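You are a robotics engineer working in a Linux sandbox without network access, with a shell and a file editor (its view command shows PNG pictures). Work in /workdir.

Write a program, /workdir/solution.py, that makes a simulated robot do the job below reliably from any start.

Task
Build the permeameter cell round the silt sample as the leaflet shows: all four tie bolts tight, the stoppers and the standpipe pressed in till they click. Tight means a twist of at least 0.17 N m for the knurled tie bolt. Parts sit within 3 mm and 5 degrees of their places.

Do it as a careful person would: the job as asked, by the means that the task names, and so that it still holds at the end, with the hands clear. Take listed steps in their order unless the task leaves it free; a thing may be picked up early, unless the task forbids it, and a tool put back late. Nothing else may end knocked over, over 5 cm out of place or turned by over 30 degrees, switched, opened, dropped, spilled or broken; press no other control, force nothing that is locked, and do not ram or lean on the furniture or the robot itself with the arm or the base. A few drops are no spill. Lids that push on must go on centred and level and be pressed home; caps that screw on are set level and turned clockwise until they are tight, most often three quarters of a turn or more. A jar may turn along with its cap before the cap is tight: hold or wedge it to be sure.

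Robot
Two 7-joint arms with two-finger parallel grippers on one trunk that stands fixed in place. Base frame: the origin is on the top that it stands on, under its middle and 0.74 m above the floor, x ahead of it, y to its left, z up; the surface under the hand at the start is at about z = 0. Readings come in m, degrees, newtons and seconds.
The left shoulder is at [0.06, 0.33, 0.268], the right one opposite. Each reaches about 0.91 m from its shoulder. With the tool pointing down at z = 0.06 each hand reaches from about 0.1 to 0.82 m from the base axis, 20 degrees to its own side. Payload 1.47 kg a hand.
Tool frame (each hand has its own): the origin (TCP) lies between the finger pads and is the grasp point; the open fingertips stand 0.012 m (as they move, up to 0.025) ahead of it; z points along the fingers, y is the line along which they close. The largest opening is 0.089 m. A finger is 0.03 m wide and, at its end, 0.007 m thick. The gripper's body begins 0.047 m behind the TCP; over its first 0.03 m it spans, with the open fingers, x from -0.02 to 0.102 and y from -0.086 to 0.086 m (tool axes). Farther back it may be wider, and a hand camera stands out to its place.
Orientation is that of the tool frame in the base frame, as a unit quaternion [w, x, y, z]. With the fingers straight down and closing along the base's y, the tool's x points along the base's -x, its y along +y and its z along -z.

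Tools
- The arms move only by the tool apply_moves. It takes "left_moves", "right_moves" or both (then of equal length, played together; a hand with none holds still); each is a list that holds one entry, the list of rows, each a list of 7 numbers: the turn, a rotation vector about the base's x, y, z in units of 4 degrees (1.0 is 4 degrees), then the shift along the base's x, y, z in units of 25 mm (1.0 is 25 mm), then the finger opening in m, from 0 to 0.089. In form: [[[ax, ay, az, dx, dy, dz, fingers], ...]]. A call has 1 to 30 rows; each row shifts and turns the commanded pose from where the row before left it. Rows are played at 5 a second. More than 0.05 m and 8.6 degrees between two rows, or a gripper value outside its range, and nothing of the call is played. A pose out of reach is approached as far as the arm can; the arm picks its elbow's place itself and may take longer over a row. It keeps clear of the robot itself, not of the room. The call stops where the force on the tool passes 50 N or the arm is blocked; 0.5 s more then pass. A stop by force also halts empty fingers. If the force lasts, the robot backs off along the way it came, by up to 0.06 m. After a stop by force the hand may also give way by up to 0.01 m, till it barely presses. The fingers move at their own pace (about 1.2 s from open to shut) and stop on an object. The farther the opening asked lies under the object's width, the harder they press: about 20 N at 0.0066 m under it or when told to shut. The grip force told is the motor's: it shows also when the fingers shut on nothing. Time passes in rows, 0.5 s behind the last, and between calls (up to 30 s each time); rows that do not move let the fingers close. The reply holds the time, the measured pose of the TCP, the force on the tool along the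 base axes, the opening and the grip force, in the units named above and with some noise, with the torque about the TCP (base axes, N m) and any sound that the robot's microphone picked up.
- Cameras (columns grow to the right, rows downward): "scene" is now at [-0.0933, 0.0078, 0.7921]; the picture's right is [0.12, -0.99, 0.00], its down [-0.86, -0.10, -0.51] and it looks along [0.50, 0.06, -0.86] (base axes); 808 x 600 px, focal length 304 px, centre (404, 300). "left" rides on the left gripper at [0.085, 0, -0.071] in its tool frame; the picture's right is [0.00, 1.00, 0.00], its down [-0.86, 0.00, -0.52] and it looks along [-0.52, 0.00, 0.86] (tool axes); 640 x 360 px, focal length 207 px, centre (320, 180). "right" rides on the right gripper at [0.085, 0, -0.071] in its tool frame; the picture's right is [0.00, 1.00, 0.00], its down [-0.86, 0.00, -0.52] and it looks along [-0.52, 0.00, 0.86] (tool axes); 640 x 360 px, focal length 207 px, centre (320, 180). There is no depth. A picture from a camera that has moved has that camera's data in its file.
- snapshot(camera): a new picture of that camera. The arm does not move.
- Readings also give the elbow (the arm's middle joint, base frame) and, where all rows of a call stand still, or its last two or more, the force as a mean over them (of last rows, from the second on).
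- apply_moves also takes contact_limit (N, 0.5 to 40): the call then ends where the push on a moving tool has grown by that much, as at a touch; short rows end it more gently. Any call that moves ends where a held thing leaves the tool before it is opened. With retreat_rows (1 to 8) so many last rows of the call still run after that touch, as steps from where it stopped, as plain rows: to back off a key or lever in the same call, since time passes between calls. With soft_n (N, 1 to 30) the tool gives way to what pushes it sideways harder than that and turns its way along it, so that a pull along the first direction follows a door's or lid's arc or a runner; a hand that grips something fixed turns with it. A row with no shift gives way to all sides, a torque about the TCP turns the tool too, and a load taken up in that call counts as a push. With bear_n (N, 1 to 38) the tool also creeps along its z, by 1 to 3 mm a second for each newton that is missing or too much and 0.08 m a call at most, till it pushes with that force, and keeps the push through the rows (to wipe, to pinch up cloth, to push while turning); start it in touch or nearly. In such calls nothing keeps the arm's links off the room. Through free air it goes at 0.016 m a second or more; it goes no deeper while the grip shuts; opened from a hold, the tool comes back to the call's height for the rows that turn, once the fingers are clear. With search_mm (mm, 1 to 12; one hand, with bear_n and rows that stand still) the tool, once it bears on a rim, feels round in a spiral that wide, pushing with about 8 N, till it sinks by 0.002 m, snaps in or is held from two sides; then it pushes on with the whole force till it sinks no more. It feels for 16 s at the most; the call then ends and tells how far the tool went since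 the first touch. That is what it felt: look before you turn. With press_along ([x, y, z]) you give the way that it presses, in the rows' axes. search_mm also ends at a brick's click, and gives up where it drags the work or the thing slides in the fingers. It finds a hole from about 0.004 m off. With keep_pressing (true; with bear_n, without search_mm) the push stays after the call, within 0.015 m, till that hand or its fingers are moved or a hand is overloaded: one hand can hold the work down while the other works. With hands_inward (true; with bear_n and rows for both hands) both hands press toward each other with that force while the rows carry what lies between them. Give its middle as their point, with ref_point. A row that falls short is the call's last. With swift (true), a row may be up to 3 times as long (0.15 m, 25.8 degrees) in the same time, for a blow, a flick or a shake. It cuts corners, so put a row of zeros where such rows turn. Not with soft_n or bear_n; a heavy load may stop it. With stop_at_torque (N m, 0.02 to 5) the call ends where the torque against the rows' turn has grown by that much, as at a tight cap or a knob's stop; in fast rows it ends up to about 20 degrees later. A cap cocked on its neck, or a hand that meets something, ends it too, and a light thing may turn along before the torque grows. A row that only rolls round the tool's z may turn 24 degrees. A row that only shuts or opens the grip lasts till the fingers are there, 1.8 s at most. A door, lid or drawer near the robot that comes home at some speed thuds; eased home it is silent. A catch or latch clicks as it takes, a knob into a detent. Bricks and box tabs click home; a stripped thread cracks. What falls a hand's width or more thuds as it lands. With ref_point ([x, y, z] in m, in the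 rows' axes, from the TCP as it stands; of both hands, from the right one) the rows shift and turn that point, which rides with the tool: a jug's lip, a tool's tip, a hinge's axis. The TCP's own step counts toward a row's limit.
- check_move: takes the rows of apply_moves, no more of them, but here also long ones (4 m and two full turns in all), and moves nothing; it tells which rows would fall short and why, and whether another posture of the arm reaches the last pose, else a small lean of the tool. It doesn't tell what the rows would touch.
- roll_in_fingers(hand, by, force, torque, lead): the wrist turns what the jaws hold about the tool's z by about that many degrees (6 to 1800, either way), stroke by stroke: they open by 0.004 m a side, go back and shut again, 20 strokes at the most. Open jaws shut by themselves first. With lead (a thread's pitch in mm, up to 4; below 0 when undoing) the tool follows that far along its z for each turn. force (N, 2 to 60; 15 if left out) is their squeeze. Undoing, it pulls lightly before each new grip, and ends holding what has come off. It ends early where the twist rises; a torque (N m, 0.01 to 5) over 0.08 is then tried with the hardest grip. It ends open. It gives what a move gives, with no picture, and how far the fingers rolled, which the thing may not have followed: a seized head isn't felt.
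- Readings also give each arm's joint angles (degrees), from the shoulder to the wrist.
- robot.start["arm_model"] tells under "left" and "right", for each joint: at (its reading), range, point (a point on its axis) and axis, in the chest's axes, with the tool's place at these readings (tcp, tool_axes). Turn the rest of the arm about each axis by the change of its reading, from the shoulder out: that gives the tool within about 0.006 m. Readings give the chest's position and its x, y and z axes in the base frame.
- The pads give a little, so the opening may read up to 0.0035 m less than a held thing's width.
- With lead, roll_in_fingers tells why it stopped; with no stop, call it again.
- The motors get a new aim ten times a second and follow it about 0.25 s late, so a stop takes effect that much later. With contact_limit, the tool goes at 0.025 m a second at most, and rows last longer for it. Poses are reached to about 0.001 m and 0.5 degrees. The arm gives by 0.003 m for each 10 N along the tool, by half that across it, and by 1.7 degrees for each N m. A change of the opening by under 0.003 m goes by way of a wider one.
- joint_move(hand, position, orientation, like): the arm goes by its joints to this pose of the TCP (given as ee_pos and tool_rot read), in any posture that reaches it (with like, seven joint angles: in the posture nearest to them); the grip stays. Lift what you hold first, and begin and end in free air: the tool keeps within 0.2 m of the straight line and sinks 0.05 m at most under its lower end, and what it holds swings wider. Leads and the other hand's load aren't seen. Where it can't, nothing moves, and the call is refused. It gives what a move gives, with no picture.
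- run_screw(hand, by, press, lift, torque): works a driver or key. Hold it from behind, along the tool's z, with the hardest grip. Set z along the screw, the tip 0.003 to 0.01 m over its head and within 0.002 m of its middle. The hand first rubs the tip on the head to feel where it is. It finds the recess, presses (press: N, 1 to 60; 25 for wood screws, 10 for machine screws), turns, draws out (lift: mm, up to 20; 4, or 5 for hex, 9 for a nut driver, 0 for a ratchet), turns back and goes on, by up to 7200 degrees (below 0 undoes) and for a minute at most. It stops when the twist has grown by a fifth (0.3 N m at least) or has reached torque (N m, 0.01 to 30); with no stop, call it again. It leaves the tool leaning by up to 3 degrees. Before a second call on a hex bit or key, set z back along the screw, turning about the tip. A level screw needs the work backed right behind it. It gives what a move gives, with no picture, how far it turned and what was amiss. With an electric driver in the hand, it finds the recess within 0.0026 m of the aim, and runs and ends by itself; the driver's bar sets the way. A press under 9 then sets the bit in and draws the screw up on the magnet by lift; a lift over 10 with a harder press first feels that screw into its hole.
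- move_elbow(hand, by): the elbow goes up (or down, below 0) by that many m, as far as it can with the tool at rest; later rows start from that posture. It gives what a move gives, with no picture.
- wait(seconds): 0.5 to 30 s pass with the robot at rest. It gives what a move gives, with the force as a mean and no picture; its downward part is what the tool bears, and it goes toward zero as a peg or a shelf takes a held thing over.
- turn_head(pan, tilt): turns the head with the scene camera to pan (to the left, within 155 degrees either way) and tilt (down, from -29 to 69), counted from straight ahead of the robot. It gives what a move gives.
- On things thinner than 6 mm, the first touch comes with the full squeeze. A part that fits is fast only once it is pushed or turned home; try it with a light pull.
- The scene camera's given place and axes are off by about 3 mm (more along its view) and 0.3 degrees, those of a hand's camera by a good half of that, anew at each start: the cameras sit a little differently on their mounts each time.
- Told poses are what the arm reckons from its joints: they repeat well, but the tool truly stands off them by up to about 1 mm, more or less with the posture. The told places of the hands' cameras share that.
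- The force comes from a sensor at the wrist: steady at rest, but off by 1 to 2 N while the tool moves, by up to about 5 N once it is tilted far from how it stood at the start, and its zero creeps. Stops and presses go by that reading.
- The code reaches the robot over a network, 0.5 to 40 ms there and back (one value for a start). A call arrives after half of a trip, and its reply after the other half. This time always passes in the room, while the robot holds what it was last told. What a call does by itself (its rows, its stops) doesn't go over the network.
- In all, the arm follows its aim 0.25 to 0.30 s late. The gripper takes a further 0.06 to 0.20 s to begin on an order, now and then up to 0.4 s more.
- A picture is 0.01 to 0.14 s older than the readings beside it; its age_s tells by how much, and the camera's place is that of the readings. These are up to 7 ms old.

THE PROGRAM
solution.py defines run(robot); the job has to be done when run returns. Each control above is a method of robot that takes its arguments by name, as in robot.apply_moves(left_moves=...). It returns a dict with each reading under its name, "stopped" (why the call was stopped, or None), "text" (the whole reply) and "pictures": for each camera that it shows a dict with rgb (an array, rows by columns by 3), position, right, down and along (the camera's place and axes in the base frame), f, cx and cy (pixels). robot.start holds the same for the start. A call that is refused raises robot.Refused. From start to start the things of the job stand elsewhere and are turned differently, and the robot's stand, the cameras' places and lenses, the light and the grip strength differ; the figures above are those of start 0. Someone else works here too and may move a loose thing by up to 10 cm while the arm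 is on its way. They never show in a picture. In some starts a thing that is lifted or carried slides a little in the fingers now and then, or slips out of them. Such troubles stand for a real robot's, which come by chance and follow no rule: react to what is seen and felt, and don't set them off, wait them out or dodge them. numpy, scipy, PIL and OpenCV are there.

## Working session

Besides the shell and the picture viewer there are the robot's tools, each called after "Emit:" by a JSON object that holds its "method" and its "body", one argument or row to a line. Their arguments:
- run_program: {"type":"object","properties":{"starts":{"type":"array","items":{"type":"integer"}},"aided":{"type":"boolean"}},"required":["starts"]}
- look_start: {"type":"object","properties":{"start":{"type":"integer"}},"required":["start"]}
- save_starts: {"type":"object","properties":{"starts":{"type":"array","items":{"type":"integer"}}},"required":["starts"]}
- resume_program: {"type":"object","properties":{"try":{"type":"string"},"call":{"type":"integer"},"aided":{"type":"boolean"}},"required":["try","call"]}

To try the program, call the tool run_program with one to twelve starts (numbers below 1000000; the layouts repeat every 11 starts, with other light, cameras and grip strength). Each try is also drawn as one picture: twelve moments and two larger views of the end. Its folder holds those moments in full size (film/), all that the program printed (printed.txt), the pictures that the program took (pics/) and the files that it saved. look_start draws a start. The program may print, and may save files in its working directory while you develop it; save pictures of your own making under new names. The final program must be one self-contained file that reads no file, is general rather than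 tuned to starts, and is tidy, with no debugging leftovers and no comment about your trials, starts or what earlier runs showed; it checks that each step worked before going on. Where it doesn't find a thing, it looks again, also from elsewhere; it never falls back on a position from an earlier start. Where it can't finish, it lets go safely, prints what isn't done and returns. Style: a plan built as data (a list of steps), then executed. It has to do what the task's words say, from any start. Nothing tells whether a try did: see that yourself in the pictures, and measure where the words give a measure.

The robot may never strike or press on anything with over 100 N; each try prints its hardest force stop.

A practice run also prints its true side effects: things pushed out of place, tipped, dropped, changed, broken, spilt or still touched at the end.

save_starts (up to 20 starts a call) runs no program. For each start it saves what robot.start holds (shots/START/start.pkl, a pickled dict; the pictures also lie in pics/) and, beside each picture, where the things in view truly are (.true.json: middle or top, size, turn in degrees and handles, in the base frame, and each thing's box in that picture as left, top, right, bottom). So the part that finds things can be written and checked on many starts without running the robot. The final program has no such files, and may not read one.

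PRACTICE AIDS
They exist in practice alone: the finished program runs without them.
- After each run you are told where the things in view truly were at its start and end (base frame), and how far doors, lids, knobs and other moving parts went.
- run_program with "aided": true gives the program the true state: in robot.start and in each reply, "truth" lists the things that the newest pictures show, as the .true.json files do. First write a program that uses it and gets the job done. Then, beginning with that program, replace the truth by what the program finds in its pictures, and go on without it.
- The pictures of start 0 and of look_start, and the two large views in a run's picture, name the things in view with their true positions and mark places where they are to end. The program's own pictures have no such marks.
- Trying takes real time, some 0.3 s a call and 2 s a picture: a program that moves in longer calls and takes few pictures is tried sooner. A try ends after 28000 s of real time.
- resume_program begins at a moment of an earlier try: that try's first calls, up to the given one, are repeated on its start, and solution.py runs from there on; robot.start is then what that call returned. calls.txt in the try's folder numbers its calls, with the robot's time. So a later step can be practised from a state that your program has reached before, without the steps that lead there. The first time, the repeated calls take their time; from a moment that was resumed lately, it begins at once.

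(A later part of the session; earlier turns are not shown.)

```bash
cd /workdir/dev; ls; wc -l p1_vision.py p2_arm.py p3_job.py; cat build.sh; cat p3_job.py
```

```text
build.sh
devtail.py
ed.py
geo.py
lib0.py
lib1.py
m2.py
m3.py
m4.py
meas.py
p1_vision.py
p2_arm.py
p3_job.py
t_bundle.py
t_dims.py
t_find.py
t_inv.py
t_slip.py
t_tmp.py
t_tray.py
x1.py
x2.py
x3.py
x4.py
x5.py
x6.py
x7.py
xrun.py
  551 p1_vision.py
  132 p2_arm.py
  526 p3_job.py
 1209 total
cd /workdir/dev; cat p1_vision.py p2_arm.py p3_job.py devtail.py ${1:-xrun.py} > ../solution.py; python3 -c "exec(open('../solution.py').read())"; date


# ---------------------------------------------------------------- the bench

@dataclass(eq=False)
class Thing:
    part: Part
    pose: np.ndarray

    @property
    def body(self):
        return self.part.body(self.pose)


def bodies(things):
    return [s for thing in things for s in thing.body]


def nearest(values, value):
    return min(values, key=lambda v: abs(v - value))


def row_yaw(things):
    """The direction of the line that some things stand on."""
    places = np.array([thing.pose[:2, 3] for thing in things])
    return bearing(np.linalg.svd(places - places.mean(0))[2][0])


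def rack_round(bolts):
    """The rack that a row of bolts stands in."""
    return [Solid(pose_at(*b.pose[:2, 3], 0, row_yaw(bolts)), 0, 131, 27, 12) for b in bolts] if len(bolts) > 1 else []


class Bench:
    """What is known to stand on the bench."""

    def __init__(self, base):
        self.cell, self.loose, self.rack = [Thing(BASE, base)], [], []
        self.tray_yaw = None

    @property
    def base(self):
        return self.cell[0].pose

    def built(self, part):
        return next((thing for thing in self.cell if thing.part is part), None)

    def solids(self, without=None):
        """The bodies of all things but one; a bolt is left out with its rack."""
        things = [thing for thing in self.cell + self.loose if thing is not without]
        return bodies(things) + ([] if without and without.part is BOLT else self.rack)

    def shift_cell(self, thing, pose):
        """Takes a new pose of a thing of the cell, and of all that was built on it."""
        shift = pose @ inverse(thing.pose)
        for other in self.cell[self.cell.index(thing):]:
            other.pose = shift @ other.pose

    def take_inventory(self, looks, wanted, in_tray):
        """Finds the wanted parts in groups of views, each with its middle; returns those that don't show."""
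        self.loose, missing = [], []
        for part in sorted(wanted, key=EASIEST_FIRST.index):
            heights = [part.stored_at] if in_tray else sorted({part.stored_at, TRAY_FLOOR, 0})
            known = self.solids(Thing(part, None))
            hits = [hit for views, middle in looks for hit in search(views, part, heights, middle, 240, known, in_tray)]
            found = []
            for score, pose in sorted(hits, key=lambda hit: -hit[0]):
                if score > (0.68 if in_tray else 0.5) and all(apart(pose, t.pose) > 1.5 * part.radius for t in found):
                    found.append(Thing(part, pose))
            note("inventory", part.name, [round(h[0], 2) for h in sorted(hits, key=lambda hit: -hit[0])][:wanted[part] + 1])
            found = found[:wanted[part]]
            self.loose += found
            missing += [part.name] * (len(found) < wanted[part])
            if part is BOLT and len(found) == len(CORNERS):
                self.rack = rack_round(found)
            if part is GASKET and len(found) == 2 and self.tray_yaw is None:
                self.tray_yaw = row_yaw(found)
        return missing

    def crowding(self, hand, opening, without=None):
        """A measure of how near a hand comes to things; zero where it is well clear."""
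        shell = apply(pose_at(*hand), hand_shell(opening))
        return sum(max(0.0, 10 - s.gap(shell).min()) ** 2 for s in self.solids(without))

    def top_along(self, start, end):
        """The height of the tallest thing that a hand passes over between two places."""
        way = np.linspace(start[:2], end[:2], 25)
        tops = [s.pose[2, 3] + s.high for s in self.solids()
                if s.gap(np.c_[way, np.full(len(way), s.pose[2, 3] + s.high)]).min() < 115]
        return max(tops, default=0.0)


# ---------------------------------------------------------------- the job

SIDES = {"right": -1, "left": 1}
EASIEST_FIRST = [HEAD, RING, STONE, STOPPER, BUSH, BOLT, PIPE, GASKET, SPRING, COLLAR]
TRAY_LOOKS = [(560, 240), (500, 345), (385, 285)]       # places of the hand: ahead, and out from the base
MORE_LOOKS = [(600, 330), (560, 110), (400, 130), (400, 400)]
PARKED = (480, 330, 330)
NUDGES = [(1, 0), (-1, 0), (0, 1), (0, -1), (2.2, 0), (-2.2, 0), (0, 2.2), (0, -2.2)]
THREAD_PITCH, STROKE, TORQUE = 1.0, 300, 0.24
TRIES = 4


@dataclass
class Load:
    """A part in a hand: its pose there, as it was taken and as the camera then saw it."""
    arm: Arm
    thing: Thing
    taken: np.ndarray
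    pictured: np.ndarray
    pose: np.ndarray

    @property
    def origin(self):
        return (self.arm.pose @ self.pose)[:3, 3]

    def is_held(self):
        return abs(self.arm.width - self.thing.part.width) < 2.5


class Job:
    def __init__(self, robot):
        self.robot, self.todo = robot, list(PLAN)
        self.arms = {side: Arm(robot, side) for side in SIDES}
        self.bench = self.active = self.load = None
        self.knows_parts = False

    # ---- getting about

    def use(self, side):
        """The arm of that side, with the other out of its way."""
        if self.active and self.active.side != side:
            self.park(self.active)
        self.active = self.arms[side]
        return self.active

    def park(self, arm):
        x, out, z = PARKED
        y = SIDES[arm.side] * out + (self.bench.base[1, 3] if self.bench else 0)
        arm.move(np.array([*arm.aim[:2], max(z, arm.aim[2]), *arm.aim[3:]]), np.array([x, y, z, arm.home_yaw, 0, 0]))

    def travel(self, arm, goal, opening=None, floor=0.0):
        """Goes up, across over all that is near the way, and down to the goal."""
        hang = max(tips_ahead(0), -self.load.pose[2, 3] if self.load else 0)
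        level = max(self.bench.top_along(arm.aim, goal), floor) + hang + 20
        corners = [shifted(end, z=max(0.0, level - end[2])) for end in (arm.aim, goal)]
        arm.move(*corners, *[goal] * int(goal[2] < level), opening=opening, still=2)

    def look_at(self, arm, point, distance, yaw):
        place = point - apply(pose_at(yaw=yaw), CAMERA_AT + distance * CAMERA_ALONG)
        self.travel(arm, np.array([*place, yaw, 0, 0]))
        return arm.view()

    def best_yaw(self, arm, hand_at, opening, yaws, without=None):
        """Of some yaws of the hand, the one that leaves it most room and turns it least."""
        return min(yaws, key=lambda yaw: self.bench.crowding(hand_at(yaw), opening, without) + abs(yaw - arm.home_yaw - 5) / 100)

    @staticmethod
    def yaws(arm, along=None):
        """The yaws that a hand may work at; with along, only those that lay its x along that direction."""
        if along is None:
            return arm.home_yaw + np.arange(-90, 91, 7.5)
        turn = wrap(along - arm.home_yaw, 180)
        return [arm.home_yaw + t for t in (turn - 180, turn, turn + 180) if abs(t) < 125]

    # ---- looking

    def locate_base(self):
        """Finds the base roughly, and parks both hands."""
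        views = [View(picture) for picture in self.robot.start["pictures"].values()]
        for pan in (None, 0, 20, -20):
            if pan is not None:
                for arm in self.arms.values():
                    self.park(arm)
                self.robot.turn_head(pan=pan, tilt=60)
                views = [View(self.robot.snapshot(camera=c)["pictures"][c]) for c in ("scene", *SIDES)]
            fits = [found for found in map(find_base, views) if found]
            if fits:
                self.bench = Bench(max(fits, key=lambda f: f.match).pose)
                return
        raise Trouble("the base does not show")

    def prepare(self, step):
        """Finds the base, and with its help how each hand's camera truly sits."""
        if self.bench is None:
            self.locate_base()
        for arm in self.arms.values():
            self.park(arm)
        for side in SIDES:
            arm, views = self.use(side), []
            for distance, turn in ((300, 0), (220, 90), (220, -90)):
                views.append(self.look_at(arm, apply(self.bench.base, (0, 0, 25)), distance, arm.home_yaw + turn))
                found = find_base(views[-1])
                self.bench.cell[0].pose = found.pose if found else self.bench.base
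            arm.mount, self.bench.cell[0].pose = calibrate(views)
            note("calibrated", side, arm.mount, numbers_of(self.bench.base))

    def survey(self):
        """Finds all the parts that are still to be built in: in the trays, else anywhere."""
        wanted, views = Counter(step.part for step in self.todo if step.part), {side: [] for side in SIDES}
        y = self.bench.base[1, 3]
        for places, in_tray in ((TRAY_LOOKS, True), (MORE_LOOKS, False)):
            for side in sorted(SIDES, key=lambda s: self.arms[s] is not self.active):
                arm = self.use(side)
                for x, out in places:
                    self.travel(arm, np.array([x, y + SIDES[side] * out, 220, arm.home_yaw, 0, 0]), floor=160)
                    views[side].append(arm.view())
            looks = [(views[side], (470, y + sign * (280 if in_tray else 240))) for side, sign in SIDES.items()]
            missing = self.bench.take_inventory(looks, wanted, in_tray)
            if not missing:
                break
        self.knows_parts = not missing
        if self.todo[0].part and not any(thing.part is self.todo[0].part for thing in self.bench.loose):
            raise Trouble(f"not found: {', '.join(missing)}")

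    def watch_cell(self, view, hidden=()):
        """Takes the pose of the top plate of the cell from a view."""
        plate = self.bench.built(HEAD) or self.bench.cell[0]
        blocks = [*hidden, *bodies(self.bench.cell[self.bench.cell.index(plate) + 1:])]
        spread = (2, 2, 1, 1, 0, 0) if plate.part is HEAD else (2, 2, 0.1, 0.4, 0, 0)
        found = fit(view, plate.part, plate.pose, spread, blocks, (4.0, 3.0, 2.0, 1.5))
        note("cell", plate.part.name, numbers_of(found.pose)[:4], numbers_of(inverse(plate.pose) @ found.pose)[:4], round(found.match, 2), round(found.seen, 2))
        if found.match < 0.55:
            raise Trouble(f"the {plate.part.name} is not where it was")
        self.bench.shift_cell(plate, found.pose)

    def watch_load(self, view):
        """Takes from a view how far the part has slid in the fingers."""
        load = self.load
        found = fit(view, load.thing.part, load.arm.pose @ load.pictured, IN_HAND, pivot=-load.taken[2, 3])
        slid = inverse(load.arm.pose) @ found.pose @ inverse(load.pictured) @ load.taken
        note("load", numbers_of(inverse(load.taken) @ slid), round(found.match, 2), round(found.seen, 2))

    # ---- taking and placing

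    def grasp_for(self, arm, thing, near=None):
        """Where the hand takes a thing, and how crowded it is there; with near, at about that yaw."""
        part, opening = thing.part, thing.part.width + thing.part.room

        def hand_at(yaw):
            place = apply(pose_at(*thing.pose[:3, 3], yaw), (0, part.aside, part.tips + tips_ahead(part.width)))
            return np.array([*place, yaw, 0, 0])

        yaws = self.yaws(arm, {HEAD: yaw_of(thing.pose), GASKET: self.bench.tray_yaw}.get(part))
        hand = hand_at(self.best_yaw(arm, hand_at, opening, yaws, thing) if near is None else nearest(yaws, near))
        return hand, self.bench.crowding(hand, opening, thing)

    def arm_for(self, thing):
        return self.arms["left" if thing.pose[1, 3] > self.bench.base[1, 3] else "right"]

    def fetch(self, part):
        """Takes up a part of that kind."""
        if not self.knows_parts:
            self.survey()
        thing = min((t for t in self.bench.loose if t.part is part),
                    key=lambda t: (round(self.grasp_for(self.arm_for(t), t)[1] / 20), apart(t.pose, self.bench.base)))
        arm = self.use(self.arm_for(thing).side)
        self.travel(arm, shifted(self.grasp_for(arm, thing)[0], z=55), part.width + part.room)
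        hits = search([arm.view()], part, [thing.pose[2, 3]], thing.pose[:2, 3], 14, self.bench.solids(thing))
        note("close look", part.name, [(round(s, 2), numbers_of(p)[:4], round(apart(p, thing.pose), 1)) for s, p in hits[:2]], self.grasp_for(arm, thing))
        self.knows_parts = bool(hits) and hits[0][0] > 0.4 and apart(hits[0][1], thing.pose) < 15
        if not self.knows_parts:
            raise Trouble(f"the {part.name} is not where it was")
        thing.pose = hits[0][1]
        grasp, above = self.grasp_for(arm, thing, arm.aim[3])[0], part.height - part.tips + 8
        arm.align(shifted(grasp, z=min(above, 55)), (0, 0, 0))
        if arm.feel(arm.aim[2] - grasp[2], 4):
            self.knows_parts = False
            raise Trouble(f"the fingers met something on their way round the {part.name}")
        arm.set_opening(part.width - part.squeeze)
        yaw = self.bench.tray_yaw if part is RING and self.bench.tray_yaw is not None else arm.aim[3]
        x, _, z, yaw, _, lean = numbers_of(inverse(arm.pose) @ pose_at(*thing.pose[:3, 3], yaw))
        taken = pose_at(x, -part.aside, z, yaw, 0, lean)        # the fingers centre it and set it straight
        self.load = Load(arm, thing, taken, taken, taken)
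        if not self.load.is_held():
            raise Trouble(f"the fingers did not get the {part.name}")
        self.bench.loose.remove(thing)
        found = fit(arm.view(), part, arm.pose @ taken, IN_HAND, pivot=-taken[2, 3])
        self.load.pictured = inverse(arm.pose) @ found.pose
        note("taken", numbers_of(taken), arm.width, "pictured", numbers_of(inverse(taken) @ self.load.pictured), round(found.match, 2), round(found.seen, 2))
        arm.move(shifted(arm.aim, z=25), pace=10)

    def seat_of(self, step):
        """The pose that a step's part is to end in."""
        plate = self.bench.built(step.on).pose
        return pose_at(*apply(plate, (*step.seat[:2], 0))[:2], step.seat[2], yaw_of(plate))

    def hand_for(self, step, yaw):
        """Where the hand stands when its load is on the seat."""
        load = self.load
        seat = pose_at(*self.seat_of(step)[:3, 3], yaw + yaw_of(load.pose))
        return numbers_of(seat @ inverse(load.pose), yaw)

    def bring(self, step):
        """Fetches the step's part and lines it up over its seat."""
        if self.load is None:
            self.fetch(step.part)
        load, arm, part = self.load, self.load.arm, step.part

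        def yaws():
            return self.yaws(arm, yaw_of(self.seat_of(step)) - yaw_of(load.pose) if part in (HEAD, RING) else None)

        yaw = self.best_yaw(arm, lambda y: self.hand_for(step, y), part.width + part.room, yaws())
        self.travel(arm, shifted(self.hand_for(step, yaw), z=step.entry))
        if not load.is_held():
            raise Trouble(f"the {part.name} slipped out of the fingers")
        view = arm.view()
        self.watch_load(view)
        self.watch_cell(view, part.body(arm.pose @ load.pose))
        yaw = nearest(yaws(), yaw)
        arm.align(shifted(self.hand_for(step, yaw), z=step.entry), load.pose[:3, 3])
        note("lined up", self.load.origin - self.seat_of(step)[:3, 3])
        return arm

    def lower(self, step, limit, proud, beyond):
        """Feels the load down to its seat, and round about where it stays more than proud over it."""
        arm, seat = self.load.arm, step.seat[2]
        middle = arm.aim.copy()
        for nudge in [*NUDGES, None]:
            touched = arm.feel(self.load.origin[2] - seat + beyond, limit)
            note("lowered", touched, round(self.load.origin[2] - seat, 1), arm.reading("force"))
            if not self.load.is_held():
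                raise Trouble(f"the {step.part.name} slipped out of the fingers")
            if self.load.origin[2] - seat < proud:
                return touched
            if nudge:
                above = shifted(arm.aim, z=3)
                arm.move(above, np.array([*apply(pose_at(*middle), (*nudge, 0))[:2], *above[2:]]))
        raise Trouble(f"the {step.part.name} does not go down to its seat")

    def let_go(self, step):
        """Opens the fingers, and counts the part to the cell."""
        arm, part = self.load.arm, step.part
        arm.set_opening(part.width + part.room)
        self.load = None
        self.bench.cell.append(Thing(part, self.seat_of(step)))
        return arm

    def inspect(self, arm, step):
        """Rises from the part that was last set down, and looks whether it sits right."""
        arm.move(shifted(arm.aim, z=45), pace=15, still=2)
        view, thing = arm.view(), self.bench.cell[-1]
        found = fit(view, thing.part, thing.pose, (3, 3, 0.15, 3 * (thing.part is HEAD), 0, 0))
        free = fit(view, thing.part, thing.pose, (3, 3, 3, 3 * (thing.part is HEAD), 3, 3))
        note("placed", thing.part.name, numbers_of(inverse(thing.pose) @ found.pose)[:4], round(found.match, 2), round(found.seen, 2), numbers_of(inverse(thing.pose) @ free.pose), round(free.match, 2))
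        if thing.part is HEAD:
            thing.pose = found.pose

    def probe(self, arm, top, opening):
        """Feels with the fingertips for a face that should be at top; returns how far over that it is."""
        hand = np.array([*top[:2], top[2] + tips_ahead(opening), arm.aim[3], 0, 0])
        arm.move(shifted(arm.aim, z=max(0.0, hand[2] + 12 - arm.aim[2])), shifted(hand, z=12), opening=opening, still=3)
        arm.feel(15, 3)
        proud = arm.pose[2, 3] - hand[2]
        arm.move(shifted(hand, z=15))
        note("probed", round(proud, 1))
        return proud

    # ---- the kinds of step

    def stack(self, step):
        """Sets a part down on the one before."""
        self.bring(step)
        self.lower(step, limit=3, proud=2.5, beyond=3)
        self.inspect(self.let_go(step), step)

    def drop_round(self, step):
        """Lets a gasket down round a stone, till the inner finger rests on it, and pats it home."""
        self.bring(step)
        self.lower(step, limit=3, proud=9.5, beyond=0)
        arm = self.let_go(step)
        self.inspect(arm, step)
        self.probe(arm, self.seat_of(step)[:3, 3] + [0, 0, step.part.height], 49)

    def set_in(self, step):
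        """Sets a bush in its hole, without pushing on the loose head plate."""
        self.bring(step)
        self.lower(step, limit=2, proud=2.5, beyond=-0.3)
        self.inspect(self.let_go(step), step)

    def insert(self, step):
        """Passes a bolt through its bush into its socket."""
        self.bring(step)
        self.lower(step, limit=2.5, proud=3.5, beyond=3)
        self.let_go(step)

    def plug(self, step):
        """Presses a part into its port till it clicks."""
        arm = self.bring(step)
        arm.clicked = False
        self.lower(step, limit=3, proud=8, beyond=0)
        for force, options in ((7, {}), (11, {"search_mm": 3})):
            if not arm.clicked:
                arm.bear(force, **options)
                note("pressed", force, arm.clicked, self.load.origin - self.seat_of(step)[:3, 3], arm.reading("force"))
        if not arm.clicked:
            raise Trouble(f"the {step.part.name} does not click")
        self.inspect(self.let_go(step), step)

    def reach_knob(self, step):
        """Brings the open fingers round the knob of a step's bolt."""
        bolt = min((t for t in self.bench.cell if t.part is BOLT), key=lambda t: apart(t.pose, self.seat_of(step)))
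        arm = self.active
        hand = np.array([*self.seat_of(step)[:2, 3], bolt.pose[2, 3] + BOLT.tips + tips_ahead(BOLT.width), *arm.aim[3:]])
        if np.linalg.norm(hand[:3] - arm.aim[:3]) > 5:
            hand[3:] = arm.mid_wrist + np.clip(arm.wrist_angle, -100, 100), 0, 0
            arm.move(shifted(arm.aim, z=30), np.array([*hand[:2], arm.aim[2] + 30, *hand[3:]]), opening=BOLT.width + BOLT.room)
            if arm.feel(arm.aim[2] - hand[2], 5):
                raise Trouble("the fingers met something on their way round a knob")
        return arm, bolt

    def run_down(self, step):
        """Spins a bolt down with long strokes, till it has turned enough or begins to bind."""
        arm, bolt = self.reach_knob(step)
        centre = arm.aim[:2].copy()
        for _ in range(round(step.turn / STROKE)):
            grip = (*centre, bolt.pose[2, 3] + BOLT.tips + tips_ahead(BOLT.width))
            start = np.array([*grip, arm.mid_wrist + STROKE / 2, 0, 0])
            end = start - [0, 0, THREAD_PITCH * STROKE / 360, STROKE, 0, 0]
            rows = arm.rows_to(np.array([*grip, arm.aim[3], 0, 0])) + arm.rows_to(start)
            rows += arm.rows_at_rest(1, BOLT.width - BOLT.squeeze) + arm.rows_to(end)
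            stopped = arm.play(rows + arm.rows_at_rest(1, BOLT.width + 7), stop_at_torque=0.12)
            arm.take_stock(0.5)
            bolt.pose = pose_at(z=THREAD_PITCH * (arm.aim[3] - start[3]) / 360) @ bolt.pose
            note("stroke", stopped, arm.aim - end, round(bolt.pose[2, 3], 1))
            if stopped:
                arm.set_opening(BOLT.width + 7)
                break

    def tighten(self, step):
        """Turns a bolt till it is tight."""
        arm, bolt = self.reach_knob(step)
        arm.reply = self.robot.roll_in_fingers(hand=arm.side, by=step.turn, lead=THREAD_PITCH, torque=TORQUE)
        arm.take_stock()
        arm.opening = arm.width
        bolt.pose = pose_at(z=-THREAD_PITCH * arm.reply["fingers rolled"] / 360) @ bolt.pose
        note("tightened", arm.reply["fingers rolled"], arm.reply["stopped"], round(bolt.pose[2, 3], 1))
        if "torque" not in str(arm.reply["stopped"]):
            raise Trouble("the bolt does not come tight")

    # ---- when things go wrong

    def recover(self):
        """Gets the working hand clear, and takes stock of what it holds."""
        arm = self.active
        if self.load and not self.load.is_held():
            arm.set_opening(self.load.thing.part.width + self.load.thing.part.room)
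            self.load, self.knows_parts = None, False
        if arm:
            arm.take_stock()
            arm.move(shifted(arm.aim, z=20), pace=10)

    def withdraw(self):
        """Puts back what is held, and gets both hands clear."""
        if self.load:
            arm, part = self.load.arm, self.load.thing.part
            hand = numbers_of(self.load.thing.pose @ inverse(self.load.pose), arm.home_yaw)
            self.travel(arm, shifted(hand, z=part.height))
            arm.feel(part.height + 2, 3)
            arm.set_opening(part.width + part.room)
            self.load = None
        if self.active:
            self.park(self.active)

    def carry_out(self):
        while self.todo:
            step = self.todo[0]
            for _ in range(TRIES):
                try:
                    note("STEP", step.words)
                    step.action(self, step)
                    break
                except (Trouble, self.robot.Refused) as trouble:
                    print(f"{step.words}: {trouble}")
                    self.recover()
            else:
                return
            self.todo.pop(0)


# ---------------------------------------------------------------- the plan

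@dataclass(frozen=True)
class Step:
    words: str
    action: Callable
    part: Part = None           # the part that the step builds in
    on: Part = BASE             # the plate in whose axes its seat is given
    seat: tuple = (0, 0, 0)     # x and y in those axes, and the height over the bench
    entry: float = 14           # how far over the seat the part is lined up
    turn: float = 0             # how far a bolt is turned at most


def at_corners(words, action, height=0, **more):
    return [Step(f"{words} {k}", action, on=HEAD, seat=(*corner, height), **more) for k, corner in enumerate(CORNERS, 1)]


PLAN = [
    Step("find the base", Job.prepare),
    Step("lay the lower stone on the base", Job.stack, STONE, seat=(0, 0, 21)),
    Step("put a gasket round the lower stone", Job.drop_round, GASKET, seat=(0, 0, 25), entry=18),
    Step("stand the sample ring on it", Job.stack, RING, seat=(0, 0, 30)),
    Step("lay the upper stone on the sample", Job.stack, STONE, seat=(0, 0, 82)),
    Step("put a gasket round the upper stone", Job.drop_round, GASKET, seat=(0, 0, 86), entry=18),
    Step("stand the spring on the stone", Job.stack, SPRING, seat=(0, 0, 95), entry=10),
    Step("lower the collar over the spring", Job.stack, COLLAR, seat=(0, 0, 91), entry=48),
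    Step("put the head plate on", Job.stack, HEAD, seat=(0, 0, 131)),
    *at_corners("set in bush", Job.set_in, 140.5, part=BUSH),
    *chain(*zip(at_corners("put in bolt", Job.insert, 30.8, part=BOLT, entry=133),
                at_corners("start bolt", Job.run_down, turn=1500))),
    *at_corners("run down bolt", Job.run_down, turn=600),
    *at_corners("tighten bolt", Job.tighten, turn=720),
    *at_corners("go over bolt", Job.tighten, turn=360),
    Step("press in the first stopper", Job.plug, STOPPER, HEAD, (-PORT_PITCH, 0, 158)),
    Step("press in the second stopper", Job.plug, STOPPER, HEAD, (PORT_PITCH, 0, 158)),
    Step("press in the standpipe", Job.plug, PIPE, HEAD, (0, 0, 158), entry=32),
]


def run(robot):
    job = Job(robot)
    job.carry_out()
    job.withdraw()
    for step in job.todo:
        print(f"Not done: {step.words}")
```

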